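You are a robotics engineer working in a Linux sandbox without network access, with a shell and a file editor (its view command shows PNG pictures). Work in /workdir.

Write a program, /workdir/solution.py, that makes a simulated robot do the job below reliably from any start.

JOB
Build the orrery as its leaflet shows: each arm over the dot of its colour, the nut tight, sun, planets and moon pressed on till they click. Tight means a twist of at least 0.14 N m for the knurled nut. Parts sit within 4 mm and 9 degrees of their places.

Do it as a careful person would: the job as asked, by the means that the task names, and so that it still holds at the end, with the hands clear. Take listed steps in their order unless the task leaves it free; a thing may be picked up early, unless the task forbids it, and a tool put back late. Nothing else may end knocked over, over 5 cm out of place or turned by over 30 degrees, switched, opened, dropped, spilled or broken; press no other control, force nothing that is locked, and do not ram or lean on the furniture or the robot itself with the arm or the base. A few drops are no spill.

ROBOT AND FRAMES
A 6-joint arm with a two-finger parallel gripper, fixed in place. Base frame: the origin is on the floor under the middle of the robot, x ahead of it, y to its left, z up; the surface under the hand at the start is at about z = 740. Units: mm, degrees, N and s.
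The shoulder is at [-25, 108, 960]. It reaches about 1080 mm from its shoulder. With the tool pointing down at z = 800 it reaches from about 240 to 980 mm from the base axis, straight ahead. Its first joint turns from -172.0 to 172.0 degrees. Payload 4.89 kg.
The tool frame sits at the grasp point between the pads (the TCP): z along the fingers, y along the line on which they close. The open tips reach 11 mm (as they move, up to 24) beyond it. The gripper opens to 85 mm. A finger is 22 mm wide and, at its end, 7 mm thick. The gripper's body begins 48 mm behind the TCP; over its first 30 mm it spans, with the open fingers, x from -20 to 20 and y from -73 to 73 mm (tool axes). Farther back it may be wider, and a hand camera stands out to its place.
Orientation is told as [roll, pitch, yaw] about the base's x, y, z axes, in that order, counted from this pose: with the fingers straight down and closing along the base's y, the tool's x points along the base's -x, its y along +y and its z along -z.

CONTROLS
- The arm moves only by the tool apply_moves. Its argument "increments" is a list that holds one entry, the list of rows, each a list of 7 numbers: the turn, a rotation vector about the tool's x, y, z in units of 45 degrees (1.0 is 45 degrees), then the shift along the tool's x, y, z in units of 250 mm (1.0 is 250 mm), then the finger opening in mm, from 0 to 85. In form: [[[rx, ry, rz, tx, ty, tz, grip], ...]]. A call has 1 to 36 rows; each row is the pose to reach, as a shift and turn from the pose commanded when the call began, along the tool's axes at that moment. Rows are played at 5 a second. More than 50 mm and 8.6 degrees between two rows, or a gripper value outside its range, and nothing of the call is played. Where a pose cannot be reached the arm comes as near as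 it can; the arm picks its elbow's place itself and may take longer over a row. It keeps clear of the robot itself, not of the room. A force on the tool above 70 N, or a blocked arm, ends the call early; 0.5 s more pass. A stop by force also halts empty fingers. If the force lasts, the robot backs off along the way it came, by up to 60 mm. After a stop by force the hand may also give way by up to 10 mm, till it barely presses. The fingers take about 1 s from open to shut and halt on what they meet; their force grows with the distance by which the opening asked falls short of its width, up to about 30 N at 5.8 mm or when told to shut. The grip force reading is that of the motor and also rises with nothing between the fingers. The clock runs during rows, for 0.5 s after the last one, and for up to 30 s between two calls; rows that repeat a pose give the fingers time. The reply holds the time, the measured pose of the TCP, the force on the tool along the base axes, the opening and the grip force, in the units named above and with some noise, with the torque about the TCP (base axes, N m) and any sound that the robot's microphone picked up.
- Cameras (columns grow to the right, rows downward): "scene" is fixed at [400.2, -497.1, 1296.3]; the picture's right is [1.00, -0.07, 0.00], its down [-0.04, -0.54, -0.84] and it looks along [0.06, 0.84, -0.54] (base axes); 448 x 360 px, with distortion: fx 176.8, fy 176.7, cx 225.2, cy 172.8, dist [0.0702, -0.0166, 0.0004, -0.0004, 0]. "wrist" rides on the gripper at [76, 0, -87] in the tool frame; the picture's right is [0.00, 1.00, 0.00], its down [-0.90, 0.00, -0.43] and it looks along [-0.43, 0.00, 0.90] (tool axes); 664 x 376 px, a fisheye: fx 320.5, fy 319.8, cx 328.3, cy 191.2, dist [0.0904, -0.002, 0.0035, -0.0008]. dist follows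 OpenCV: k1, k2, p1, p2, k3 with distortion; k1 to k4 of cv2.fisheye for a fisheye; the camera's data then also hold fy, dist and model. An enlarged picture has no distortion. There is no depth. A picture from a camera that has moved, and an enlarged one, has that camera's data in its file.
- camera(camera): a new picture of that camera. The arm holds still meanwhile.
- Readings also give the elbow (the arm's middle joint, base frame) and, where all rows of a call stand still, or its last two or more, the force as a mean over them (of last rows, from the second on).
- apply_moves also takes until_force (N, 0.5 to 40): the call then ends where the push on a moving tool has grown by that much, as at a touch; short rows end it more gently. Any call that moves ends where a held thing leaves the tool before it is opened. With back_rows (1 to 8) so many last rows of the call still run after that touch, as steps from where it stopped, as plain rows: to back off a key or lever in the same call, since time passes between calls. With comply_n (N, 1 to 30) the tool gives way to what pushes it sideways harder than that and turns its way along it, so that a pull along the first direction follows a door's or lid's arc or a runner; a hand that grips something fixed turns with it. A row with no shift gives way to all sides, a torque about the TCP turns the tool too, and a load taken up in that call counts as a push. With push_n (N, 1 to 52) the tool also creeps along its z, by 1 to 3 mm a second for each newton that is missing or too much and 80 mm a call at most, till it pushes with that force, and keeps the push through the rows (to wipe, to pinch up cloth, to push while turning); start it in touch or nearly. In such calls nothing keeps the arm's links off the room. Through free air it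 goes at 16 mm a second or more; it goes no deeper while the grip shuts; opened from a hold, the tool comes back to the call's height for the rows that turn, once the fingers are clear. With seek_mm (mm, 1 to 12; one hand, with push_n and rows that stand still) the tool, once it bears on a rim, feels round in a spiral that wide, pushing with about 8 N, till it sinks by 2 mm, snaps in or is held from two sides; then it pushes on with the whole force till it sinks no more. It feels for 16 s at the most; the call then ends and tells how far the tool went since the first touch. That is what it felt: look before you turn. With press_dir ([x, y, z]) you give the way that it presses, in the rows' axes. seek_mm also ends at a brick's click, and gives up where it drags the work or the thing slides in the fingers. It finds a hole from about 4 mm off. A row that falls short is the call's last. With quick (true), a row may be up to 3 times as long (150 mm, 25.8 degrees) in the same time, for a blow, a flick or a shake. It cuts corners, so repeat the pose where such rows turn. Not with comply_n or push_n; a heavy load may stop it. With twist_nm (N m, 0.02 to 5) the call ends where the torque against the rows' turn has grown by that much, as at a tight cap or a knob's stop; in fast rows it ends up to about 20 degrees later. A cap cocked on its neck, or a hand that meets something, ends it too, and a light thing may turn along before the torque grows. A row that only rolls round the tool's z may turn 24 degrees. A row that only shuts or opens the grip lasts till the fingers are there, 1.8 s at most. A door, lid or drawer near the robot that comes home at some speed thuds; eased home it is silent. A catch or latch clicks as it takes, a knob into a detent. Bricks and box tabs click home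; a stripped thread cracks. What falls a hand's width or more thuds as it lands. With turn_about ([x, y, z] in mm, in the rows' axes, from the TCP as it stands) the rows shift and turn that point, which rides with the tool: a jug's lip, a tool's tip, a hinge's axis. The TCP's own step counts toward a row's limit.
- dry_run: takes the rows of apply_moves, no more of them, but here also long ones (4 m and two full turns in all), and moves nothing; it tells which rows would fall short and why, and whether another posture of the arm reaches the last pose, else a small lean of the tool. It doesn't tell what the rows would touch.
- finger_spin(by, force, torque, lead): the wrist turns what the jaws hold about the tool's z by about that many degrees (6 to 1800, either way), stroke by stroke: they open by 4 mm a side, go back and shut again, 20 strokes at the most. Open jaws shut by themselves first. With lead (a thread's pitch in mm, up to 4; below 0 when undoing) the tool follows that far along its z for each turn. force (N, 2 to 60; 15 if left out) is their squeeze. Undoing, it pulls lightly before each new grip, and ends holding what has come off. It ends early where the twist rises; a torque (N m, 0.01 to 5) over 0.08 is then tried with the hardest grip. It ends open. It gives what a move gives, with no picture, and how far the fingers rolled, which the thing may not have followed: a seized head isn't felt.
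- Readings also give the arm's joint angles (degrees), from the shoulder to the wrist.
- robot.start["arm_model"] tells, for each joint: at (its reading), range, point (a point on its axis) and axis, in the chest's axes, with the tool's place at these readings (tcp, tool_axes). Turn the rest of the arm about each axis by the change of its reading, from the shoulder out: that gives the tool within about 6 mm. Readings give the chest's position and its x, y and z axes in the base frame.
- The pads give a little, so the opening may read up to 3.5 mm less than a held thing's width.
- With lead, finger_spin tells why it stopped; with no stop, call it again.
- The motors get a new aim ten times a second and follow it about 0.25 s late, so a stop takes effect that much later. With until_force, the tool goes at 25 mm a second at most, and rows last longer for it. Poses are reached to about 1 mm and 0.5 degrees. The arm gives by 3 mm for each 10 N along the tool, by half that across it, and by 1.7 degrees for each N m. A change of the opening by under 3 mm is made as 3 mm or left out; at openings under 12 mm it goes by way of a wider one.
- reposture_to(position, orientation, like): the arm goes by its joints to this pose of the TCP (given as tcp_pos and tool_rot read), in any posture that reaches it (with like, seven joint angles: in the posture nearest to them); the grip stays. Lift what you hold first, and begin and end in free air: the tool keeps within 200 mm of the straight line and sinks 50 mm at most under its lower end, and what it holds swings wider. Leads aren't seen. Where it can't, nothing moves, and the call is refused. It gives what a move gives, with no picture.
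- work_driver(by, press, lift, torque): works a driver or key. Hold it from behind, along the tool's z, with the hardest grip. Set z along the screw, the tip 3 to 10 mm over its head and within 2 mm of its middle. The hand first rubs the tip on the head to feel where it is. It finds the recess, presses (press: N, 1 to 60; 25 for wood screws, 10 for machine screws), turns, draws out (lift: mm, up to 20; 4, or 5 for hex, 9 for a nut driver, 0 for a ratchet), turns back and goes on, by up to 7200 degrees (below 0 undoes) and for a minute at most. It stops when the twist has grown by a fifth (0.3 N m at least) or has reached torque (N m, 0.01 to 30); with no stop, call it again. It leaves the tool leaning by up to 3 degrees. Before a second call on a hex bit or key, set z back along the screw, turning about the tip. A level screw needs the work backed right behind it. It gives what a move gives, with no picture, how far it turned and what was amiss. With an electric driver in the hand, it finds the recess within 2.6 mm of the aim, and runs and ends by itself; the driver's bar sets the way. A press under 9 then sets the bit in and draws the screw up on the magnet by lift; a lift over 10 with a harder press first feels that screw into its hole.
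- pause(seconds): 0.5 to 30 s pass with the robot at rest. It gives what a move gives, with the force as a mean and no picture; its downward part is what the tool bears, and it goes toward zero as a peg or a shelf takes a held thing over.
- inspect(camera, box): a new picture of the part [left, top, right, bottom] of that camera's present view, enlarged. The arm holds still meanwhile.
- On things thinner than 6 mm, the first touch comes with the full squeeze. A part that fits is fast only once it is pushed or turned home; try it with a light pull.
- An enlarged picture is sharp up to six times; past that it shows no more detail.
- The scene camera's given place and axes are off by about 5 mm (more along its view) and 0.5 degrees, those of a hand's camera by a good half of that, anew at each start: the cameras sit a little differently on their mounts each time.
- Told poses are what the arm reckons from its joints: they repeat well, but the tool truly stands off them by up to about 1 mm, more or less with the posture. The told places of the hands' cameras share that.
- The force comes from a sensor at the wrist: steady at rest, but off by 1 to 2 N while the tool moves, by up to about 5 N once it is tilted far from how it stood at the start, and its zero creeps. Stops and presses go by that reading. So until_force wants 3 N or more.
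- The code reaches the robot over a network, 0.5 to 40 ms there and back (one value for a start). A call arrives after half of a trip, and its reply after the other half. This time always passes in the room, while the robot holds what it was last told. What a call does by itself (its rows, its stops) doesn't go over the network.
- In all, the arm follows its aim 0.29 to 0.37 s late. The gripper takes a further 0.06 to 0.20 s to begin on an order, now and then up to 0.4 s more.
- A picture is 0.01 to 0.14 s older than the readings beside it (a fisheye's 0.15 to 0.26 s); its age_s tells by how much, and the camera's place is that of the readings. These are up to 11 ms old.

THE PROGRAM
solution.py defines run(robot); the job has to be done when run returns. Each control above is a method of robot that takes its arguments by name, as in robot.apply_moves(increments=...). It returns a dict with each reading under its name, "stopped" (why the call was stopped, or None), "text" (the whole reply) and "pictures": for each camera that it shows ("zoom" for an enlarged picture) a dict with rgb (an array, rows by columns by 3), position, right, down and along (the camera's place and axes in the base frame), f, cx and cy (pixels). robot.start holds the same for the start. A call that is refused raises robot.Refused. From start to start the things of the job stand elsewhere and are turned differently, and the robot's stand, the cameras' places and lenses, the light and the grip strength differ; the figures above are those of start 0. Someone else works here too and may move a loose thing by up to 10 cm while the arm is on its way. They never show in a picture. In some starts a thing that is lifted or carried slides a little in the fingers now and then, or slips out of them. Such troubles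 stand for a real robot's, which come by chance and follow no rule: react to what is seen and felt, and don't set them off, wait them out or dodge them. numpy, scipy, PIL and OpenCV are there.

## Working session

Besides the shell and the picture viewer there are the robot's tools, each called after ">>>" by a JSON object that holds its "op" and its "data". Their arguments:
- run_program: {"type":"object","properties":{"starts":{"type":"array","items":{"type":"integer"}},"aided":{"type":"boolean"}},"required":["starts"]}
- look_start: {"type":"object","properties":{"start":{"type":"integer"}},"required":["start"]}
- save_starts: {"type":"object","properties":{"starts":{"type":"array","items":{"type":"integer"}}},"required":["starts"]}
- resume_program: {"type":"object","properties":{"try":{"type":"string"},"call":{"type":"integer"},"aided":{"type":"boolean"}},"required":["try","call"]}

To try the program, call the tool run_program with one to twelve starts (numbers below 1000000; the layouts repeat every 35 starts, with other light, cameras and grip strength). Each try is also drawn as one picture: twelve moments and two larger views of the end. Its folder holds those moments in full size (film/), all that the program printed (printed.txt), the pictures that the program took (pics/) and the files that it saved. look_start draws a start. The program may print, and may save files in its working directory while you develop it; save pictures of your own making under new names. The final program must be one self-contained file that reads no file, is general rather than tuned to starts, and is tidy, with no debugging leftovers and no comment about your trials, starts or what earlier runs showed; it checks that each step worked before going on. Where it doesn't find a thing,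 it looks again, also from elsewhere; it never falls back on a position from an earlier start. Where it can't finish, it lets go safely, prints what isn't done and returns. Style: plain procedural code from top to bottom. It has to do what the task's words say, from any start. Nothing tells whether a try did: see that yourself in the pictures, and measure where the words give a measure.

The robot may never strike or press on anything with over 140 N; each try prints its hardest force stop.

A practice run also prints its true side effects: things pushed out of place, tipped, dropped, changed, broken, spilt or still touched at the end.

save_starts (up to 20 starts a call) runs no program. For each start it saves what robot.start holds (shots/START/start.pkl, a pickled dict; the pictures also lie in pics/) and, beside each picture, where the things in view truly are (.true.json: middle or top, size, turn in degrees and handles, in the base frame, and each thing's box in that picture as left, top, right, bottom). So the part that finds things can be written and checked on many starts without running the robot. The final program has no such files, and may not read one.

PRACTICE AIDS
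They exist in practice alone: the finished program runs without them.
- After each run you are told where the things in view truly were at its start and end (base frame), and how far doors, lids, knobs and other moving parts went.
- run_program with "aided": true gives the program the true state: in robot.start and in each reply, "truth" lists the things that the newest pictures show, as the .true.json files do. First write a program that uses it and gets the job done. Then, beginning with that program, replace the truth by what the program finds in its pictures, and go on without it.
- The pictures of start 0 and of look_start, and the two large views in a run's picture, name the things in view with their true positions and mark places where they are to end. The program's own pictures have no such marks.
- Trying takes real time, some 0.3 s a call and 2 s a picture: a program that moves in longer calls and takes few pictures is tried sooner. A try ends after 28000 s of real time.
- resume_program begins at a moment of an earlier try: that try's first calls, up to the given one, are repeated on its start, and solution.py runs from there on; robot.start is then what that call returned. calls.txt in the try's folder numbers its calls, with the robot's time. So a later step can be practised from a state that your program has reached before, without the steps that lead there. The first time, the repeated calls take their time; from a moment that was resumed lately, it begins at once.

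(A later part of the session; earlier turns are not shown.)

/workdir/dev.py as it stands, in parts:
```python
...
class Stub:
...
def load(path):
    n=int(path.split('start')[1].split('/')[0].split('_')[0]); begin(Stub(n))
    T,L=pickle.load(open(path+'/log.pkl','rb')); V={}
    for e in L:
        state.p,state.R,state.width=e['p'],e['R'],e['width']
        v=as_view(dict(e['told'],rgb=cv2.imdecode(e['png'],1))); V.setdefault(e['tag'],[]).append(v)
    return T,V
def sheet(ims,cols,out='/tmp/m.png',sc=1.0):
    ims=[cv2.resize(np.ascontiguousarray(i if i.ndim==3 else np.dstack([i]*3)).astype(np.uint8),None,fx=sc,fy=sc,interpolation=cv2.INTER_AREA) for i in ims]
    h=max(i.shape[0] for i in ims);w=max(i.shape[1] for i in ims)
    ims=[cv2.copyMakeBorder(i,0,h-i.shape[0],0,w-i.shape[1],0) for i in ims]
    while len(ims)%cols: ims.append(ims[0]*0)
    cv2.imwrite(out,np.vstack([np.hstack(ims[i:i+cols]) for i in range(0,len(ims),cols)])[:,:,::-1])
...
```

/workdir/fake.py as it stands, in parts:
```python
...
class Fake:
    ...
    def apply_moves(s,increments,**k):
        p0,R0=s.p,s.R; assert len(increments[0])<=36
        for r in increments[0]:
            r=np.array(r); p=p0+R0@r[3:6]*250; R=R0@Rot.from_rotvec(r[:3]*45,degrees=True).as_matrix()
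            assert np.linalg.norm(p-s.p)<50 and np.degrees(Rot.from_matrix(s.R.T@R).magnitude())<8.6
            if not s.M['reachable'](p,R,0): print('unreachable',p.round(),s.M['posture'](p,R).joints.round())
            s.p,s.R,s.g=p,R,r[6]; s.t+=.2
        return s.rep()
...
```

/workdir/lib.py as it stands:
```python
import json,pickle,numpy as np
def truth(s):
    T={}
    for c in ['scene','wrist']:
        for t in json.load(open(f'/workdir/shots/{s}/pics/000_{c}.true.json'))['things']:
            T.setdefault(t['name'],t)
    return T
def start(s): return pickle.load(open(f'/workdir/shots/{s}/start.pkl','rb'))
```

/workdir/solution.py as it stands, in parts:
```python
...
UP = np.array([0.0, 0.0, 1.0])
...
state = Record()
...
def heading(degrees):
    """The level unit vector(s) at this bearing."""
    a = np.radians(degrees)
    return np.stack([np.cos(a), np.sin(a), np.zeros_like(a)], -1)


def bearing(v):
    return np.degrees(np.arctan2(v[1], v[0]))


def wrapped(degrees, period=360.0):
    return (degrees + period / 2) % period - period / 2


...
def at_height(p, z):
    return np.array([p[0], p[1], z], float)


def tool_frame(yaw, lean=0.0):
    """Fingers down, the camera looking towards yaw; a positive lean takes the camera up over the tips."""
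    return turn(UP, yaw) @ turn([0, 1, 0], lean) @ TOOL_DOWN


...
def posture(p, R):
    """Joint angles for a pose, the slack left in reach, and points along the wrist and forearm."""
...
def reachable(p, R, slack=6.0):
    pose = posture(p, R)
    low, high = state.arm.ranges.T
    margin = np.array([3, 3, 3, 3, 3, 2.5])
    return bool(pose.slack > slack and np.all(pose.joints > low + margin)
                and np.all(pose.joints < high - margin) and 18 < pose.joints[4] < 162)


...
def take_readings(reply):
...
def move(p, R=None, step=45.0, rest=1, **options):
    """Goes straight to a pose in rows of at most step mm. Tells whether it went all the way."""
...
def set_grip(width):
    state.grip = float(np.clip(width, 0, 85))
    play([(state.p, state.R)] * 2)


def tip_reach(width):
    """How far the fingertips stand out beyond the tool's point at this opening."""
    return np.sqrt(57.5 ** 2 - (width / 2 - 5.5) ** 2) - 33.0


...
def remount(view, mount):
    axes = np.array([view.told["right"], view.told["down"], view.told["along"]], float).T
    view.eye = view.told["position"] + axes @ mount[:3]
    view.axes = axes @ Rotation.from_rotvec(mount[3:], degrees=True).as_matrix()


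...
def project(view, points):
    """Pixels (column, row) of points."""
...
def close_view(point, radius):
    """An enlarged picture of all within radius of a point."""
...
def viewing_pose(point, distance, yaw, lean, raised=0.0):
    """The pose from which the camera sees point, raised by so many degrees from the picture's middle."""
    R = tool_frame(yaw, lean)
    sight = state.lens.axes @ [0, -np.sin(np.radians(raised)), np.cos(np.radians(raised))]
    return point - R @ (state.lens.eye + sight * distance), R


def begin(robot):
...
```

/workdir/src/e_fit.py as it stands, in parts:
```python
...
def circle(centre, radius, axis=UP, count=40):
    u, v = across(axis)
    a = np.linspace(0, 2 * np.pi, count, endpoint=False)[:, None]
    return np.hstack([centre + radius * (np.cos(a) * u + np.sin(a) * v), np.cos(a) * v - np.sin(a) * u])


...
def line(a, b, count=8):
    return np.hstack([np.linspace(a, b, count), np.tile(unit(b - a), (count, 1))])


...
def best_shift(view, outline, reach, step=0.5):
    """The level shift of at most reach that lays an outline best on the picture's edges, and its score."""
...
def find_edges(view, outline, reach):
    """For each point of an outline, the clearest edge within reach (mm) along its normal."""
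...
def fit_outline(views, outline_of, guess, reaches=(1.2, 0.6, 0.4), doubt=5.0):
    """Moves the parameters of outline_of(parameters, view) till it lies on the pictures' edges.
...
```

```bash
cd /workdir
cat > build.py <<'E'
"""build.py main.py [state.pkl]: src/[a-y]_*.py + devlog + main -> solution.py"""
import sys,glob,base64
s=''.join(open(f).read() for f in sorted(glob.glob('src/[a-y]_*.py')))
s+=open('devlog.py').read()
if len(sys.argv)>2: s+='\nSAVED=%r\n'%base64.b64encode(open(sys.argv[2],'rb').read())
else: s+='\nSAVED=None\n'
s+=open(sys.argv[1]).read()
open('solution.py','w').write(s)
E
cat > devlog.py <<'E'

import pickle,base64,time
np.set_printoptions(precision=2,suppress=True,linewidth=200)
LOG=[]; TRUE={}
class Spy:
    def __init__(s,r): s.r=r; s.n=0; s.start=r.start; s.Refused=r.Refused; s.note(r.start)
    def note(s,x):
        if isinstance(x,dict):
            for t in x.get('truth',[]) or []: TRUE[t['name']]=t
    def __getattr__(s,k):
        f=getattr(s.r,k)
        def g(**a):
            x=f(**a); s.n+=1; s.note(x); return x
        return g
def keep(v,tag):
    LOG.append(dict(tag=tag,told={k:x for k,x in v.told.items() if k!='rgb'},png=cv2.imencode('.png',v.rgb)[1],p=v.p,R=v.R,width=v.width,mount=state.mount.copy(),call=state.robot.n))
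    return v
def dump(): pickle.dump((TRUE,LOG),open('log.pkl','wb'))
def checkpoint(name):
    d={k:v for k,v in vars(state).items() if k not in('robot','reply')}
    pickle.dump((d,TRUE,state.robot.n),open(f'ck_{name}.pkl','wb')); print('checkpoint',name,'call',state.robot.n)
def dev_begin(robot):
    robot=Spy(robot)
    if SAVED:
        d,T,n=pickle.loads(base64.b64decode(SAVED)); vars(state).update(d); TRUE.update(T); robot.n=n; robot.note(robot.start)
        state.robot=robot
        if 'tcp_pos' in robot.start: take_readings(robot.start)
    else: begin(robot)
def say(tag):
    r=state.reply; extra=[l for l in r['text'].split('\n') if not l.split(':')[0].strip() in ('time_s','tcp_pos','tool_rot','ft_force','wrist_torque','grip_width','gripper_force','joint angles','elbow','chest position','chest axes')]
    print(state.robot.n,tag,'p',state.p,'F',np.array(r['ft_force']),'T',np.array(r['wrist_torque']),'w',r['grip_width'],r['gripper_force'],'|',r['stopped'],'|',' / '.join(extra)[:400])
E
cat > src/f_base.py <<'E'
# ---------------------------------------------------------------- the base and the camera's mount

TABLE = 740.0
DIAL = TABLE + 23.0
DOT_CIRCLE, DOT_RADIUS = 47.0, 8.5


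def hexagon(centre, flats, yaw, count=5):
    corners = centre + heading(yaw + 30 + 60.0 * np.arange(7)) * flats / np.sqrt(3)
    return np.vstack([line(a + (b - a) * 0.15, a + (b - a) * 0.85, count) for a, b in zip(corners, corners[1:])])


def dial_outline(place, view=None):
    """The six dots of a dial at place = (x, y, yaw)."""
    return np.vstack([circle(at_height(place, DIAL) + heading(place[2] + 60 * k) * DOT_CIRCLE, DOT_RADIUS, count=24)
                      for k in range(6)])


def fit_dial(view, place, reach):
    shift, _ = best_shift(view, dial_outline(place), reach, 1.0)
    return fit_outline([view], dial_outline, [*(place[:2] + shift[:2]), place[2]], (2.0, 1.0, 0.6), doubt=10.0)


def fit_mount(views, places):
    """How the camera sits on its mount, from views of the dial from several sides."""
    found = [find_edges(view, dial_outline(place), 0.6) for view, place in zip(views, places)]

    def gaps(x):
        outline = dial_outline(x[:3])[:, :3]
        for view in views:
            remount(view, x[3:])
        return np.concatenate([((project(view, outline) - edges.pixels) * edges.normals).sum(1) * edges.scale * edges.weight
                               for view, edges in zip(views, found)] + [x[3:6] / 30, x[6:] / 3])

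    fit = least_squares(gaps, np.r_[np.mean(places, 0), state.mount], loss="soft_l1", f_scale=0.2)
    return fit.x[:3], fit.x[3:], np.sqrt(np.mean(gaps(fit.x) ** 2))


E
cat > m1.py <<'E'
def view_of(c,dist,yaw,lean,raised,rad,tag):
    p,R=viewing_pose(c,dist,yaw,lean,raised); assert reachable(p,R),(p,)
    move(p,R,rest=2); return keep(close_view(c,rad),tag)
def settle(p,R):
    move(p,R,rest=2); move(p,R,rest=1)
def ring_fit(v,c,z,yaw,r=13):
    c=at_height(c,z); c=c+best_shift(v,circle(c,r),5)[0]
    return fit_outline([v],lambda y,v:np.vstack([circle(at_height(y,z),r),hexagon(at_height(y,z),12.4,y[2])]),[c[0],c[1],yaw])
def run(robot):
    dev_begin(robot)
    t=TRUE['orrery base']; b=at_height(t['centre'],DIAL); pan=bearing(b-state.arm.origin)
    move(at_height(state.p,1120))
    views=[view_of(b,d,pan+y,l,r,80,'base') for y,l,d,r in ((0,-5,290,0),(110,0,290,0),(-110,0,290,0),(0,-5,400,0),(60,0,300,20))]
    fits=[fit_dial(v,np.r_[b[:2],t['yaw']],8) for v in views]; print(fits)
    state.base,state.mount,rms=fit_mount(views,[f[0] for f in fits]); print(state.base,state.mount,rms)
    b=at_height(state.base,DIAL)
    view_of(at_height(b,830),260,pan,-35,0,75,'side')
    checkpoint('cal')
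    for name in ('gear wheel','purple arm'):
        t=TRUE[name]; c=np.array(t['centre']); arm='arm' in name
        c=at_height(c-heading(t['yaw'])*(t['size'][0]/2-13)*arm,752 if arm else 750)
        move(at_height(state.p,1000))
        v=view_of(c,290,bearing(c-state.arm.origin),0,0,45,name); y,q=ring_fit(v,c,c[2],t['yaw']); print(name,y,q)
        w=26 if arm else 54
        yaw=y[2] if arm else y[2]+60*round(wrapped(pan-y[2])/60)
        if arm and abs(wrapped(yaw-pan))>90: yaw+=180
        R=tool_frame(yaw); g=at_height(y,TABLE+2+tip_reach(w))
        state.grip=w+14
        move(at_height(g,960),R); settle(g+UP*20,R); move(g,R,step=10,until_force=6); say('down')
        set_grip(0); say('grip'); move(at_height(g,800),R,step=15,rest=2); say('lift')
        keep(close_view(state.p+state.R[:,2]*12,35),'hand')
        move(at_height(g,940),R)
        dyaw=wrapped(state.base[2]+120-y[2],360 if arm else 60)
        R=tool_frame(yaw+dyaw); print('dyaw',dyaw,posture(b,R).joints)
        move(at_height(b,940),R); settle(at_height(b,916),R); say('above')
        keep(close_view(state.p+state.R[:,2]*12,35),'hand')
        settle(at_height(b,894),R); say('thread')
        keep(close_view(state.p+state.R[:,2]*12,35),'hand')
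        checkpoint(name.split()[0])
        for z in (884,876,866,855,841):
            ok=move(at_height(b,z),R,step=4,until_force=8,rest=2); say(f'z{z}')
            if not ok: break
        keep(close_view(state.p+state.R[:,2]*12,35),'hand')
        set_grip(w+12); say('open'); state.robot.pause(seconds=1)
        move(at_height(b,950),R,rest=2); keep(close_view(at_height(b,800),80),'after'); print(TRUE[name])
    dump()
E
python3 build.py m1.py
```

```text
(no output)
```

>>> {"op": "run_program", "data": {"starts": [3], "aided": true}}

```text
start 3: the program ran to its end; ended at 90 s after 66 calls; force stops 0; side effects: none; picture: runs/012_start3/film.png
truly, at the start (base frame, mm): orrery base middle [637.0, 283.0, 812.0], turned -45.0 degrees; gear wheel middle [686.0, -115.0, 745.0], turned -147.0 degrees; purple arm middle [524.0, 403.0, 786.0], turned 72.0 degrees; orange arm middle [442.0, 460.0, 780.0], turned -149.0 degrees; red arm middle [429.0, 570.0, 774.0], turned 45.0 degrees; blue arm middle [443.0, 236.0, 768.0], turned -32.0 degrees; green arm middle [724.0, 456.0, 762.0], turned -140.0 degrees; black arm middle [789.0, 335.0, 756.0], turned 97.0 degrees; purple planet middle [581.0, 155.0, 755.0], turned -75.0 degrees; orange planet middle [637.0, -91.0, 752.0], turned -58.0 degrees; red planet middle [743.0, -56.0, 747.0], turned 82.0 degrees; blue planet middle [927.0, 115.0, 749.0], turned -172.0 degrees; white moon middle [831.0, 255.0, 746.0], turned -103.0 degrees; black planet middle [720.0, 366.0, 746.0], turned 3.0 degrees; knurled nut middle [586.0, 513.0, 746.0], turned -38.0 degrees; yellow sun middle [707.0, 229.0, 758.0], turned 177.0 degrees
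truly, at the end (base frame, mm): orrery base middle [637.0, 283.0, 812.0], turned -45.0 degrees; gear wheel middle [637.0, 283.0, 785.0], turned -165.0 degrees; purple arm middle [657.0, 359.0, 883.0], turned 75.0 degrees; orange arm middle [442.0, 460.0, 780.0], turned -149.0 degrees; red arm middle [429.0, 570.0, 774.0], turned 45.0 degrees; blue arm middle [443.0, 236.0, 768.0], turned -32.0 degrees; green arm middle [724.0, 456.0, 762.0], turned -140.0 degrees; black arm middle [789.0, 335.0, 756.0], turned 97.0 degrees; purple planet middle [581.0, 155.0, 755.0], turned -75.0 degrees; orange planet middle [637.0, -91.0, 752.0], turned -58.0 degrees; red planet middle [743.0, -56.0, 747.0], turned 82.0 degrees; blue planet middle [927.0, 115.0, 749.0], turned -172.0 degrees; white moon middle [831.0, 255.0, 746.0], turned -103.0 degrees; green planet middle [901.0, 68.0, 748.0], turned 99.0 degrees; black planet middle [720.0, 366.0, 746.0], turned 3.0 degrees; knurled nut middle [586.0, 513.0, 746.0], turned -38.0 degrees
pose now lies on the row's line, as far along as the tool got | joints allow a turn about the tool's z of: [170.0, -170.0] / stopped in row 5: the force on the tool changed by as much as was asked; the commanded pose now lies on the row's line, as far along as the tool got
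38 open p [637.  283.7 845.2] F [ 0.1  0.1 -0.1] T [-0.02  0.02  0.  ] w 66.3 0.1 | None | mean force: [-0.06, -0.07, -0.46] / joints allow a turn about the tool's z of: [170.0, -170.0]
{'name': 'gear wheel', 'centre': [637.0, 283.0, 785.0], 'size': [54.0, 54.0, 10.0], 'yaw': -165.0, 'tilt': 0, 'foot_top_z': [780.0, 790.0]}
purple arm [502.28 336.73  71.64] 1.0
48 down p [501.9 336.1 766.3] F [ 0.3 -0.1  0.3] T [0.02 0.05 0.01] w 40.3 0.1 | None | joints allow a turn about the tool's z of: [220.0, -120.0]
49 grip p [501.9 336.1 766.3] F [0.1 0.  0.4] T [0.   0.05 0.03] w 26.0 26.3 | None | mean force: [0.14, -0.17, 0.43] / joints allow a turn about the tool's z of: [220.0, -120.0]
50 lift p [502.3 336.5 799.7] F [ 0.3  0.1 -0.7] T [-0.07  0.06  0.01] w 26.0 26.2 | None | mean force: [0.05, -0.22, -0.7] / joints allow a turn about the tool's z of: [220.0, -120.0]
dyaw 2.841701510059579 [ 14.17  38.27  99.16 137.43  90.   -60.32]
55 above p [636.2 284.2 915.9] F [ 0.4 -0.4 -0.9] T [-0.03  0.1   0.01] w 26.0 25.3 | None | joints allow a turn about the tool's z of: [230.0, -110.0]
58 thread p [636.7 283.6 893.6] F [-0.1 -0.2 -0.6] T [-0.03  0.    0.  ] w 26.0 25.7 | None | joints allow a turn about the tool's z of: [230.0, -110.0]
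checkpoint purple call 59
60 z884 p [636.2 284.1 884.7] F [ 0.6 -0.2 -0.1] T [0.   0.01 0.  ] w 26.0 25.7 | None | mean force: [0.5, -0.16, -0.06] / joints allow a turn about the tool's z of: [230.0, -110.0]
61 z876 p [636.5 283.6 880.8] F [-0.1  0.   0.4] T [-0.02 -0.02 -0.03] w 26.0 25.7 | stopped in row 4: the force on the tool changed by as much as was asked; the commanded pose now lies on the row's line, as far along as the tool got | joints allow a turn about the tool's z of: [230.0, -110.0] / stopped in row 4: the force on the tool changed by as much as was asked; the commanded pose now lies on the row's line, as far along as the tool got
63 open p [636.5 283.6 880.8] F [-0.1 -0.3  0.3] T [ 0.03 -0.01  0.01] w 38.5 0.0 | None | mean force: [-0.03, -0.14, 0.28] / joints allow a turn about the tool's z of: [230.0, -110.0]
{'name': 'purple arm', 'centre': [657.0, 359.0, 883.0], 'size': [166.0, 26.0, 92.0], 'yaw': 75.0, 'tilt': 14, 'foot_top_z': [819.0, 947.0]}
```

```bash
cd /workdir && cut -c1-170 runs/012_start3/printed.txt | head -24; cat > show.py <<'E'
"""show.py run cols scale [tags or idx...]"""
from dev import *
T,L=pickle.load(open(sys.argv[1]+'/log.pkl','rb'))[:2]
sel=sys.argv[4:]
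ims=[]
for i,e in enumerate(L):
    if not sel or e['tag'] in sel or str(i) in sel:
        im=cv2.imdecode(e['png'],1); cv2.putText(im,f"{i} {e['tag']}",(5,25),0,0.9,(0,255,255),2); ims.append(im)
sheet(ims,int(sys.argv[2]),sc=float(sys.argv[3]))
E
python3 show.py runs/012_start3 4 0.6 side hand after
```

```text
[(array([635.89, 286.31, -45.67]), np.float64(0.6597222222222222)), (array([634.1 , 282.18, -45.68]), np.float64(0.7222222222222222)), (array([639.18, 283.28, -45.6 ]), n
[636.42 283.61 -45.52] [-2.3  -2.55  1.47 -0.38 -0.07 -0.16] 0.106315500760465
checkpoint cal call 13
gear wheel [ 686.26 -113.62 -146.61] 1.0
20 down p [ 686.8 -113.7  762.2] F [ 0.1 -0.1  0.2] T [0.02 0.02 0.01] w 68.4 0.1 | None | joints allow a turn about the tool's z of: [230.0, -120.0]
21 grip p [ 686.8 -113.7  762.3] F [-0.6  0.1  1.3] T [ 0.03 -0.01  0.03] w 54.1 25.7 | None | mean force: [0.06, -0.06, 0.38] / joints allow a turn about the tool's z of
22 lift p [ 685.8 -113.3  800.2] F [ 0.  -0.2 -1.6] T [ 0.02  0.   -0.01] w 54.1 25.9 | None | mean force: [-0.16, -0.14, -1.5] / joints allow a turn about the tool's z o
dyaw -18.907651125489906 [ 14.17  38.27  99.16 137.43  90.    -0.32]
27 above p [636.4 284.2 916.3] F [-0.1 -0.2 -1.4] T [ 0.04 -0.01  0.  ] w 54.1 25.7 | None | joints allow a turn about the tool's z of: [170.0, -170.0]
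30 thread p [636.9 283.8 893.4] F [-0.1 -0.1 -1.2] T [0.02 0.   0.01] w 54.1 25.9 | None | joints allow a turn about the tool's z of: [170.0, -170.0]
checkpoint gear call 31
32 z884 p [636.4 282.7 883.9] F [ 0.4 -0.1 -1.3] T [0.   0.05 0.01] w 54.1 25.4 | None | mean force: [0.18, -0.06, -1.21] / joints allow a turn about the tool's z of: [17
33 z876 p [637.  283.7 877.6] F [ 1.8 -1.9 -0.2] T [-0.02 -0.05  0.02] w 54.1 26.2 | None | mean force: [1.89, -1.92, -0.24] / joints allow a turn about the tool's z of: 
34 z866 p [637.2 283.9 865.9] F [ 3.6 -0.1  0.2] T [-0.01 -0.04  0.03] w 54.1 25.7 | None | mean force: [3.51, -0.18, 0.1] / joints allow a turn about the tool's z of: [1
35 z855 p [636.9 283.7 855.4] F [ 5.8 -1.5  1.1] T [ 0.04 -0.09  0.02] w 54.1 26.0 | None | mean force: [5.85, -1.53, 1.11] / joints allow a turn about the tool's z of: [
36 z841 p [637.  283.7 845.1] F [ 0.8 -0.2 -2.2] T [ 0.01 -0.05  0.  ] w 54.1 25.1 | stopped in row 5: the force on the tool changed by as much as was asked; the commande
38 open p [637.  283.7 845.2] F [ 0.1  0.1 -0.1] T [-0.02  0.02  0.  ] w 66.3 0.1 | None | mean force: [-0.06, -0.07, -0.46] / joints allow a turn about the tool's z of: 
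{'name': 'gear wheel', 'centre': [637.0, 283.0, 785.0], 'size': [54.0, 54.0, 10.0], 'yaw': -165.0, 'tilt': 0, 'foot_top_z': [780.0, 790.0]}
purple arm [502.28 336.73  71.64] 1.0
48 down p [501.9 336.1 766.3] F [ 0.3 -0.1  0.3] T [0.02 0.05 0.01] w 40.3 0.1 | None | joints allow a turn about the tool's z of: [220.0, -120.0]
49 grip p [501.9 336.1 766.3] F [0.1 0.  0.4] T [0.   0.05 0.03] w 26.0 26.3 | None | mean force: [0.14, -0.17, 0.43] / joints allow a turn about the tool's z of: [220.0,
50 lift p [502.3 336.5 799.7] F [ 0.3  0.1 -0.7] T [-0.07  0.06  0.01] w 26.0 26.2 | None | mean force: [0.05, -0.22, -0.7] / joints allow a turn about the tool's z of: [
dyaw 2.841701510059579 [ 14.17  38.27  99.16 137.43  90.   -60.32]
55 above p [636.2 284.2 915.9] F [ 0.4 -0.4 -0.9] T [-0.03  0.1   0.01] w 26.0 25.3 | None | joints allow a turn about the tool's z of: [230.0, -110.0]
```

View /tmp/m.png

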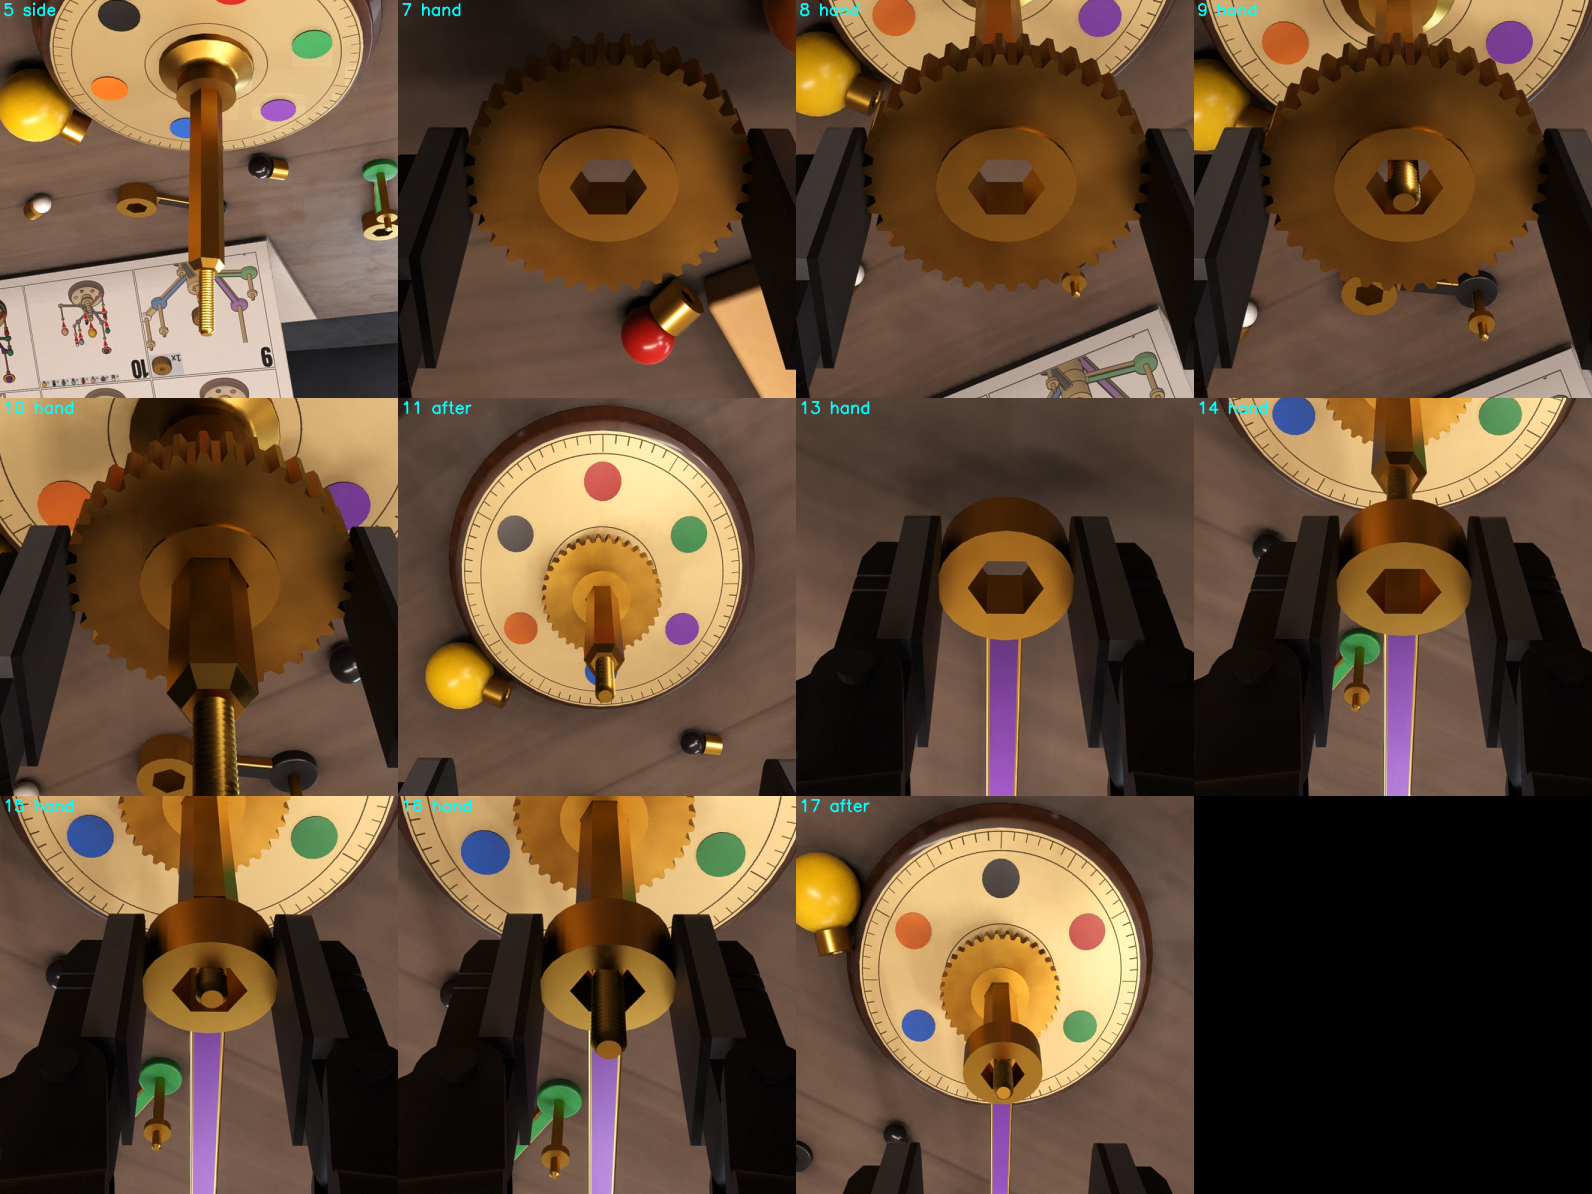

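```bash
cd /workdir
cat > m2.py <<'E'
def raw(d,n=1,rest=2):
    d=np.array(d,float)
    rows=[[0,0,0,*(state.R.T@d*min(1,(i+1)/n)/250),state.grip] for i in range(n+rest)]
    p=state.p.copy(); R=state.R.copy(); take_readings(state.robot.apply_moves(increments=[rows])); state.cmd+=d
    print(d,'moved',state.p-p,'err',state.p-state.cmd,'rot',np.array(state.reply['tool_rot']),np.array(state.reply['joint angles']))
def run(robot):
    dev_begin(robot)
    move([640,280,1000],tool_frame(20),rest=3); state.cmd=state.p.copy()
    raw([0,0,0]); raw([0,0,0])
    for i in range(6): raw([0,0,-5])
    raw([0,0,-30],6)
    for i in range(3): raw([0,0,5])
    for i in range(6): raw([.3,0,0])
    for i in range(6): raw([-.3,0,0])
    for i in range(6): raw([0,.3,0])
    for i in range(6): raw([0,-.3,0])
    for i in range(4): raw([0,0,-.3])
    raw([30,0,0]);raw([-30,0,0]);raw([0,30,0]);raw([0,-30,0]);raw([0,0,30]);raw([0,0,-30]);raw([0,0,0],rest=8)
    print(state.reply['text'])
E
python3 build.py m2.py
```

```text
(no output)
```

>>> {"op": "run_program", "data": {"starts": [3]}}

```text
start 3: the program ran to its end; ended at 64 s after 48 calls; force stops 0; side effects: none; picture: runs/013_start3/film.png
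truly, at the start (base frame, mm): orrery base middle [637.0, 283.0, 812.0], turned -45.0 degrees; gear wheel middle [686.0, -115.0, 745.0], turned -147.0 degrees; purple arm middle [524.0, 403.0, 786.0], turned 72.0 degrees; orange arm middle [442.0, 460.0, 780.0], turned -149.0 degrees; red arm middle [429.0, 570.0, 774.0], turned 45.0 degrees; blue arm middle [443.0, 236.0, 768.0], turned -32.0 degrees; green arm middle [724.0, 456.0, 762.0], turned -140.0 degrees; black arm middle [789.0, 335.0, 756.0], turned 97.0 degrees; purple planet middle [581.0, 155.0, 755.0], turned -75.0 degrees; orange planet middle [637.0, -91.0, 752.0], turned -58.0 degrees; red planet middle [743.0, -56.0, 747.0], turned 82.0 degrees; blue planet middle [927.0, 115.0, 749.0], turned -172.0 degrees; white moon middle [831.0, 255.0, 746.0], turned -103.0 degrees; black planet middle [720.0, 366.0, 746.0], turned 3.0 degrees; knurled nut middle [586.0, 513.0, 746.0], turned -38.0 degrees; yellow sun middle [707.0, 229.0, 758.0], turned 177.0 degrees
truly, at the end (base frame, mm): orrery base middle [637.0, 283.0, 812.0], turned -45.0 degrees; gear wheel middle [686.0, -115.0, 745.0], turned -147.0 degrees; purple arm middle [524.0, 403.0, 786.0], turned 72.0 degrees; orange arm middle [442.0, 460.0, 780.0], turned -149.0 degrees; red arm middle [429.0, 570.0, 774.0], turned 45.0 degrees; blue arm middle [443.0, 236.0, 768.0], turned -32.0 degrees; green arm middle [724.0, 456.0, 762.0], turned -140.0 degrees; black arm middle [789.0, 335.0, 756.0], turned 97.0 degrees; purple planet middle [581.0, 155.0, 755.0], turned -75.0 degrees; orange planet middle [637.0, -91.0, 752.0], turned -58.0 degrees; red planet middle [743.0, -56.0, 747.0], turned 82.0 degrees; blue planet middle [927.0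, 115.0, 749.0], turned -172.0 degrees; white moon middle [831.0, 255.0, 746.0], turned -103.0 degrees; green planet middle [901.0, 68.0, 748.0], turned 99.0 degrees; black planet middle [720.0, 366.0, 746.0], turned 3.0 degrees; knurled nut middle [586.0, 513.0, 746.0], turned -38.0 degrees
-0.1  0.7  0.2] rot [ 0.2 -0.1 20.2] [ 13.8  23.5   0.   89.5 113.   89.8  -6.3]
[ 0.  -0.3  0. ] moved [0. 0. 0.] err [-0.1  1.   0.2] rot [ 0.2 -0.1 20.2] [ 13.8  23.5   0.   89.5 113.   89.8  -6.3]
[ 0.  -0.3  0. ] moved [ 0.1 -0.9 -0.1] err [0.  0.4 0.1] rot [ 0.2 -0.1 20.2] [ 13.7  23.4   0.   89.6 113.1  89.8  -6.4]
[ 0.  -0.3  0. ] moved [0. 0. 0.] err [0.  0.7 0.1] rot [ 0.2 -0.1 20.2] [ 13.7  23.4   0.   89.6 113.1  89.8  -6.4]
[ 0.  -0.3  0. ] moved [ 0.  -0.1  0. ] err [0.  0.9 0.1] rot [ 0.2 -0.1 20.2] [ 13.7  23.4   0.   89.6 113.1  89.8  -6.4]
[ 0.  -0.3  0. ] moved [-0.8 -0.9  0.1] err [-0.8  0.3  0.2] rot [ 0.2 -0.1 20.2] [ 13.7  23.3   0.   89.7 113.1  89.8  -6.5]
[ 0.   0.  -0.3] moved [0.  0.1 0. ] err [-0.8  0.4  0.5] rot [ 0.2 -0.1 20.2] [ 13.7  23.3   0.   89.7 113.1  89.8  -6.5]
[ 0.   0.  -0.3] moved [ 0.   0.  -0.1] err [-0.8  0.4  0.7] rot [ 0.2 -0.1 20.2] [ 13.7  23.3   0.   89.7 113.1  89.8  -6.5]
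[ 0.   0.  -0.3] moved [ 0.6 -0.4 -0.7] err [-0.2  0.   0.3] rot [ 0.2 -0.1 20.2] [ 13.6  23.4   0.   89.7 113.2  89.8  -6.5]
[ 0.   0.  -0.3] moved [ 0.1 -0.1  0. ] err [-0.1 -0.1  0.6] rot [ 0.2 -0.1 20.2] [ 13.6  23.4   0.   89.7 113.2  89.8  -6.5]
[30.  0.  0.] moved [29.2  0.4 -0.3] err [-0.9  0.3  0.3] rot [ 0.2 -0.1 20.2] [ 13.   26.8   0.   84.6 111.5  89.8  -7.1]
[-30.   0.   0.] moved [-28.9   0.2  -0.1] err [0.2 0.5 0.2] rot [ 0.2 -0.1 20.2] [ 13.7  23.5   0.   89.7 113.2  89.8  -6.5]
[ 0. 30.  0.] moved [-0.5 29.4 -0.2] err [-0.3 -0.1 -0. ] rot [ 0.2 -0.1 20.2] [ 16.2  25.1   0.   87.2 112.4  89.8  -3.9]
[  0. -30.   0.] moved [  0.2 -29.7   0. ] err [-0.1  0.2 -0. ] rot [ 0.2 -0.1 20.2] [ 13.6  23.5   0.   89.7 113.2  89.8  -6.5]
[ 0.  0. 30.] moved [ 0.2  0.  30.1] err [0.1 0.2 0.1] rot [ 0.2 -0.1 20.2] [ 13.7  22.    0.   87.1 109.2  89.8  -6.5]
[  0.   0. -30.] moved [ -0.3  -0.1 -30. ] err [-0.2  0.1  0.1] rot [ 0.2 -0.1 20.2] [ 13.7  23.5   0.   89.7 113.2  89.8  -6.5]
[0. 0. 0.] moved [0. 0. 0.] err [-0.2  0.1  0.1] rot [ 0.2 -0.1 20.2] [ 13.7  23.4   0.   89.7 113.2  89.8  -6.5]
time_s: 64.2
tcp_pos: [640.0, 279.7, 953.8]
tool_rot: [0.2, -0.1, 20.2]
ft_force: [0.3, -0.3, 0.1]
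mean force: [0.28, -0.19, 0.23]
wrist_torque: [0.03, 0.05, 0.02]
grip_width: 85.3
gripper_force: 0.1
joint angles: [13.7, 23.4, 0.0, 89.7, 113.2, 89.8, -6.5]
elbow: [223.1, 47.0, 1350.1]
joints allow a turn about the tool's z of: [180.0, -160.0]
chest position: [-0.1, -0.1, 960.0]
chest axes: [[1.0, 0.0, 0.0], [0.0, 1.0, 0.0], [0.0, 0.0, 1.0]]
```

```bash
cd /workdir && cat runs/013_start3/printed.txt | cut -c1-120 | sed 's/  */ /g'
```

```text
[0. 0. 0.] moved [-0.1 0. 0.1] err [-0.1 0. 0.1] rot [ 0.2 -0.1 20.2] [ 13.6 21.3 0. 85.6 107. 89.8 -6.5]
[0. 0. 0.] moved [0. 0. 0.] err [-0.1 0. 0.1] rot [ 0.2 -0.1 20.2] [ 13.6 21.3 0. 85.6 107. 89.8 -6.5]
[ 0. 0. -5.] moved [ 0. 0.1 -5.2] err [-0.1 0.1 -0.1] rot [ 0.2 -0.1 20.2] [ 13.6 21.5 0. 86.1 107.7 89.8 -6.
[ 0. 0. -5.] moved [ 0.1 0. -5.3] err [ 0. 0.1 -0.4] rot [ 0.2 -0.1 20.2] [ 13.6 21.7 0. 86.6 108.4 89.8 -6.
[ 0. 0. -5.] moved [ 0.2 -0.1 -4.8] err [ 0.2 0. -0.2] rot [ 0.2 -0.1 20.2] [ 13.6 22. 0. 87. 109. 89.8 -6.
[ 0. 0. -5.] moved [-0.3 0. -5.1] err [-0.1 0. -0.3] rot [ 0.2 -0.1 20.2] [ 13.6 22.2 0. 87.5 109.7 89.8 -6.
[ 0. 0. -5.] moved [ 0.1 -0.2 -4.7] err [ 0. -0.2 0. ] rot [ 0.2 -0.1 20.2] [ 13.6 22.4 0. 87.9 110.4 89.8 -6.
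[ 0. 0. -5.] moved [ 0. 0. -4.9] err [ 0. -0.2 0.1] rot [ 0.2 -0.1 20.2] [ 13.6 22.6 0. 88.3 111. 89.8 -6.
[ 0. 0. -30.] moved [ 0.2 0.2 -30.1] err [0.2 0. 0. ] rot [ 0.2 -0.1 20.2] [ 13.6 24.2 0. 90.8 115.1 89.8 
[0. 0. 5.] moved [-0.2 -0.1 5. ] err [ 0. -0.1 0. ] rot [ 0.2 -0.1 20.2] [ 13.6 23.9 0. 90.4 114.4 89.8 -6.5]
[0. 0. 5.] moved [0. 0.2 5. ] err [0. 0.1 0. ] rot [ 0.2 -0.1 20.2] [ 13.6 23.7 0. 90. 113.7 89.8 -6.5]
[0. 0. 5.] moved [ 0.3 -0.1 5.2] err [0.3 0. 0.2] rot [ 0.2 -0.1 20.2] [ 13.6 23.4 0. 89.6 113. 89.8 -6.5]
[0.3 0. 0. ] moved [ 0.1 0. -0.1] err [0.1 0. 0.1] rot [ 0.2 -0.1 20.2] [ 13.6 23.4 0. 89.6 113. 89.8 -6.5]
[0.3 0. 0. ] moved [0. 0. 0.] err [-0.2 0. 0.1] rot [ 0.2 -0.1 20.2] [ 13.6 23.4 0. 89.6 113. 89.8 -6.5]
[0.3 0. 0. ] moved [-0.1 0. 0. ] err [-0.6 0. 0.1] rot [ 0.2 -0.1 20.2] [ 13.6 23.4 0. 89.6 113. 89.8 -6.
[0.3 0. 0. ] moved [1.2 0.2 0.1] err [0.3 0.2 0.2] rot [ 0.2 -0.1 20.2] [ 13.6 23.6 0. 89.4 113. 89.8 -6.6]
[0.3 0. 0. ] moved [0. 0. 0.] err [0. 0.2 0.2] rot [ 0.2 -0.1 20.2] [ 13.6 23.5 0. 89.4 113. 89.8 -6.6]
[0.3 0. 0. ] moved [0. 0. 0.] err [-0.3 0.2 0.2] rot [ 0.2 -0.1 20.2] [ 13.6 23.5 0. 89.4 113. 89.8 -6.6]
[-0.3 0. 0. ] moved [0. 0. 0.] err [0. 0.2 0.2] rot [ 0.2 -0.1 20.2] [ 13.6 23.5 0. 89.4 113. 89.8 -6.6]
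[-0.3 0. 0. ] moved [0. 0. 0.] err [0.3 0.2 0.2] rot [ 0.2 -0.1 20.2] [ 13.6 23.5 0. 89.4 113. 89.8 -6.6]
[-0.3 0. 0. ] moved [-0.5 0.3 -0.1] err [0.1 0.5 0.1] rot [ 0.2 -0.1 20.2] [ 13.7 23.5 0. 89.4 113. 89.8 -6.
[-0.3 0. 0. ] moved [0. 0. 0.] err [0.4 0.5 0.1] rot [ 0.2 -0.1 20.2] [ 13.7 23.5 0. 89.4 113. 89.8 -6.5]
[-0.3 0. 0. ] moved [-0.9 -0.9 0. ] err [-0.2 -0.4 0.1] rot [ 0.2 -0.1 20.2] [ 13.6 23.4 0. 89.6 113.1 89.8 
[-0.3 0. 0. ] moved [-0.5 0.5 0.2] err [-0.4 0.1 0.3] rot [ 0.2 -0.1 20.2] [ 13.7 23.3 0. 89.7 113.1 89.8 
[0. 0.3 0. ] moved [0.1 0. 0. ] err [-0.3 -0.2 0.3] rot [ 0.2 -0.1 20.2] [ 13.7 23.3 0. 89.7 113.1 89.8 -6.5]
[0. 0.3 0. ] moved [ 0.5 1. -0.3] err [0.2 0.5 0. ] rot [ 0.2 -0.1 20.2] [ 13.7 23.5 0. 89.5 113. 89.8 -6.4]
[0. 0.3 0. ] moved [0. 0. 0.] err [0.2 0.2 0. ] rot [ 0.2 -0.1 20.2] [ 13.7 23.5 0. 89.5 113. 89.8 -6.4]
[0. 0.3 0. ] moved [0. 0. 0.1] err [ 0.2 -0.1 0.1] rot [ 0.2 -0.1 20.2] [ 13.7 23.4 0. 89.5 113. 89.8 -6.4]
[0. 0.3 0. ] moved [-0.8 0.6 0.1] err [-0.6 0.2 0.2] rot [ 0.2 -0.1 20.2] [ 13.8 23.4 0. 89.6 113.1 89.8 -6.
[0. 0.3 0. ] moved [ 0.5 0.5 -0.1] err [-0.1 0.4 0.1] rot [ 0.2 -0.1 20.2] [ 13.8 23.5 0. 89.5 113. 89.8 -6.
[ 0. -0.3 0. ] moved [0. 0. 0.1] err [-0.1 0.7 0.2] rot [ 0.2 -0.1 20.2] [ 13.8 23.5 0. 89.5 113. 89.8 -6.
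[ 0. -0.3 0. ] moved [0. 0. 0.] err [-0.1 1. 0.2] rot [ 0.2 -0.1 20.2] [ 13.8 23.5 0. 89.5 113. 89.8 -6.3]
[ 0. -0.3 0. ] moved [ 0.1 -0.9 -0.1] err [0. 0.4 0.1] rot [ 0.2 -0.1 20.2] [ 13.7 23.4 0. 89.6 113.1 89.8 -6.
[ 0. -0.3 0. ] moved [0. 0. 0.] err [0. 0.7 0.1] rot [ 0.2 -0.1 20.2] [ 13.7 23.4 0. 89.6 113.1 89.8 -6.4]
[ 0. -0.3 0. ] moved [ 0. -0.1 0. ] err [0. 0.9 0.1] rot [ 0.2 -0.1 20.2] [ 13.7 23.4 0. 89.6 113.1 89.8 -6.
[ 0. -0.3 0. ] moved [-0.8 -0.9 0.1] err [-0.8 0.3 0.2] rot [ 0.2 -0.1 20.2] [ 13.7 23.3 0. 89.7 113.1 89.8 
[ 0. 0. -0.3] moved [0. 0.1 0. ] err [-0.8 0.4 0.5] rot [ 0.2 -0.1 20.2] [ 13.7 23.3 0. 89.7 113.1 89.8 -6.
[ 0. 0. -0.3] moved [ 0. 0. -0.1] err [-0.8 0.4 0.7] rot [ 0.2 -0.1 20.2] [ 13.7 23.3 0. 89.7 113.1 89.8 
[ 0. 0. -0.3] moved [ 0.6 -0.4 -0.7] err [-0.2 0. 0.3] rot [ 0.2 -0.1 20.2] [ 13.6 23.4 0. 89.7 113.2 89.8 
[ 0. 0. -0.3] moved [ 0.1 -0.1 0. ] err [-0.1 -0.1 0.6] rot [ 0.2 -0.1 20.2] [ 13.6 23.4 0. 89.7 113.2 89.8 
[30. 0. 0.] moved [29.2 0.4 -0.3] err [-0.9 0.3 0.3] rot [ 0.2 -0.1 20.2] [ 13. 26.8 0. 84.6 111.5 89.8 -7.
[-30. 0. 0.] moved [-28.9 0.2 -0.1] err [0.2 0.5 0.2] rot [ 0.2 -0.1 20.2] [ 13.7 23.5 0. 89.7 113.2 89.8 
[ 0. 30. 0.] moved [-0.5 29.4 -0.2] err [-0.3 -0.1 -0. ] rot [ 0.2 -0.1 20.2] [ 16.2 25.1 0. 87.2 112.4 89.8 -3.
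[ 0. -30. 0.] moved [ 0.2 -29.7 0. ] err [-0.1 0.2 -0. ] rot [ 0.2 -0.1 20.2] [ 13.6 23.5 0. 89.7 113.2 89.
[ 0. 0. 30.] moved [ 0.2 0. 30.1] err [0.1 0.2 0.1] rot [ 0.2 -0.1 20.2] [ 13.7 22. 0. 87.1 109.2 89.8 -6.5]
[ 0. 0. -30.] moved [ -0.3 -0.1 -30. ] err [-0.2 0.1 0.1] rot [ 0.2 -0.1 20.2] [ 13.7 23.5 0. 89.7 113.2 89.
[0. 0. 0.] moved [0. 0. 0.] err [-0.2 0.1 0.1] rot [ 0.2 -0.1 20.2] [ 13.7 23.4 0. 89.7 113.2 89.8 -6.5]
time_s: 64.2
tcp_pos: [640.0, 279.7, 953.8]
tool_rot: [0.2, -0.1, 20.2]
ft_force: [0.3, -0.3, 0.1]
mean force: [0.28, -0.19, 0.23]
wrist_torque: [0.03, 0.05, 0.02]
grip_width: 85.3
gripper_force: 0.1
joint angles: [13.7, 23.4, 0.0, 89.7, 113.2, 89.8, -6.5]
elbow: [223.1, 47.0, 1350.1]
joints allow a turn about the tool's z of: [180.0, -160.0]
chest position: [-0.1, -0.1, 960.0]
chest axes: [[1.0, 0.0, 0.0], [0.0, 1.0, 0.0], [0.0, 0.0, 1.0]]
```

```bash
cd /workdir
cat > t_reach.py <<'E'
from dev import *
for n in range(35):
    begin(Stub(n)); T=truth(n); out=[]
    for name,t in T.items():
        c=np.array(t['centre'])
        if 'arm' in name:
            c=at_height(c-heading(t['yaw'])*(t['size'][0]/2-13),746)
            leans=(24,) if name[:3] in('pur','ora') else (0,)
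            ok=[posture(c-R[:,2]*24,R).slack for s in (90,-90) for l in leans for R in [tool_frame(t['yaw']+s,l)]]
            if max(ok)<60: out.append((name,round(max(ok)),round(wrapped(t['yaw']-bearing(c-state.arm.origin)))))
        elif name in('gear wheel','knurled nut'):
            s=posture(at_height(c,765),tool_frame(0)).slack
            if s<60: out.append((name,round(s)))
        if name.split()[-1] in('arm','wheel','nut') and (t['tilt']>1 or t['foot_top_z'][0]!=740): out.append((name,'tilt',t['tilt'],t['foot_top_z']))
    print(n,out,[k for k in ['gear wheel','knurled nut']+[c+' arm' for c in 'purple orange red blue green black'.split()] if k not in T])
E
python3 t_reach.py
```

```text
0 [('green arm', 34, -66)] []
1 [('green arm', 46, 89)] []
2 [] []
3 [] []
4 [] []
5 [('green arm', 39, -128), ('knurled nut', 15)] []
6 [('gear wheel', -42)] []
7 [] []
8 [] []
9 [] []
10 [('purple arm', 50, 171)] []
11 [('red arm', 8, 18), ('blue arm', -28, -171), ('knurled nut', 55)] []
12 [] []
13 [] ['knurled nut']
14 [] []
15 [] []
16 [] []
17 [('knurled nut', 12)] []
18 [] []
19 [] []
20 [] []
21 [] []
22 [('purple arm', 54, -90)] []
23 [] []
24 [('knurled nut', -70)] []
25 [('gear wheel', 3), ('knurled nut', 43)] []
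26 [] []
27 [('gear wheel', -14)] ['knurled nut']
28 [('knurled nut', -56)] []
29 [] []
30 [('blue arm', 9, -178)] ['knurled nut']
31 [('knurled nut', 34)] []
32 [] []
33 [] []
34 [('knurled nut', -72)] []
```

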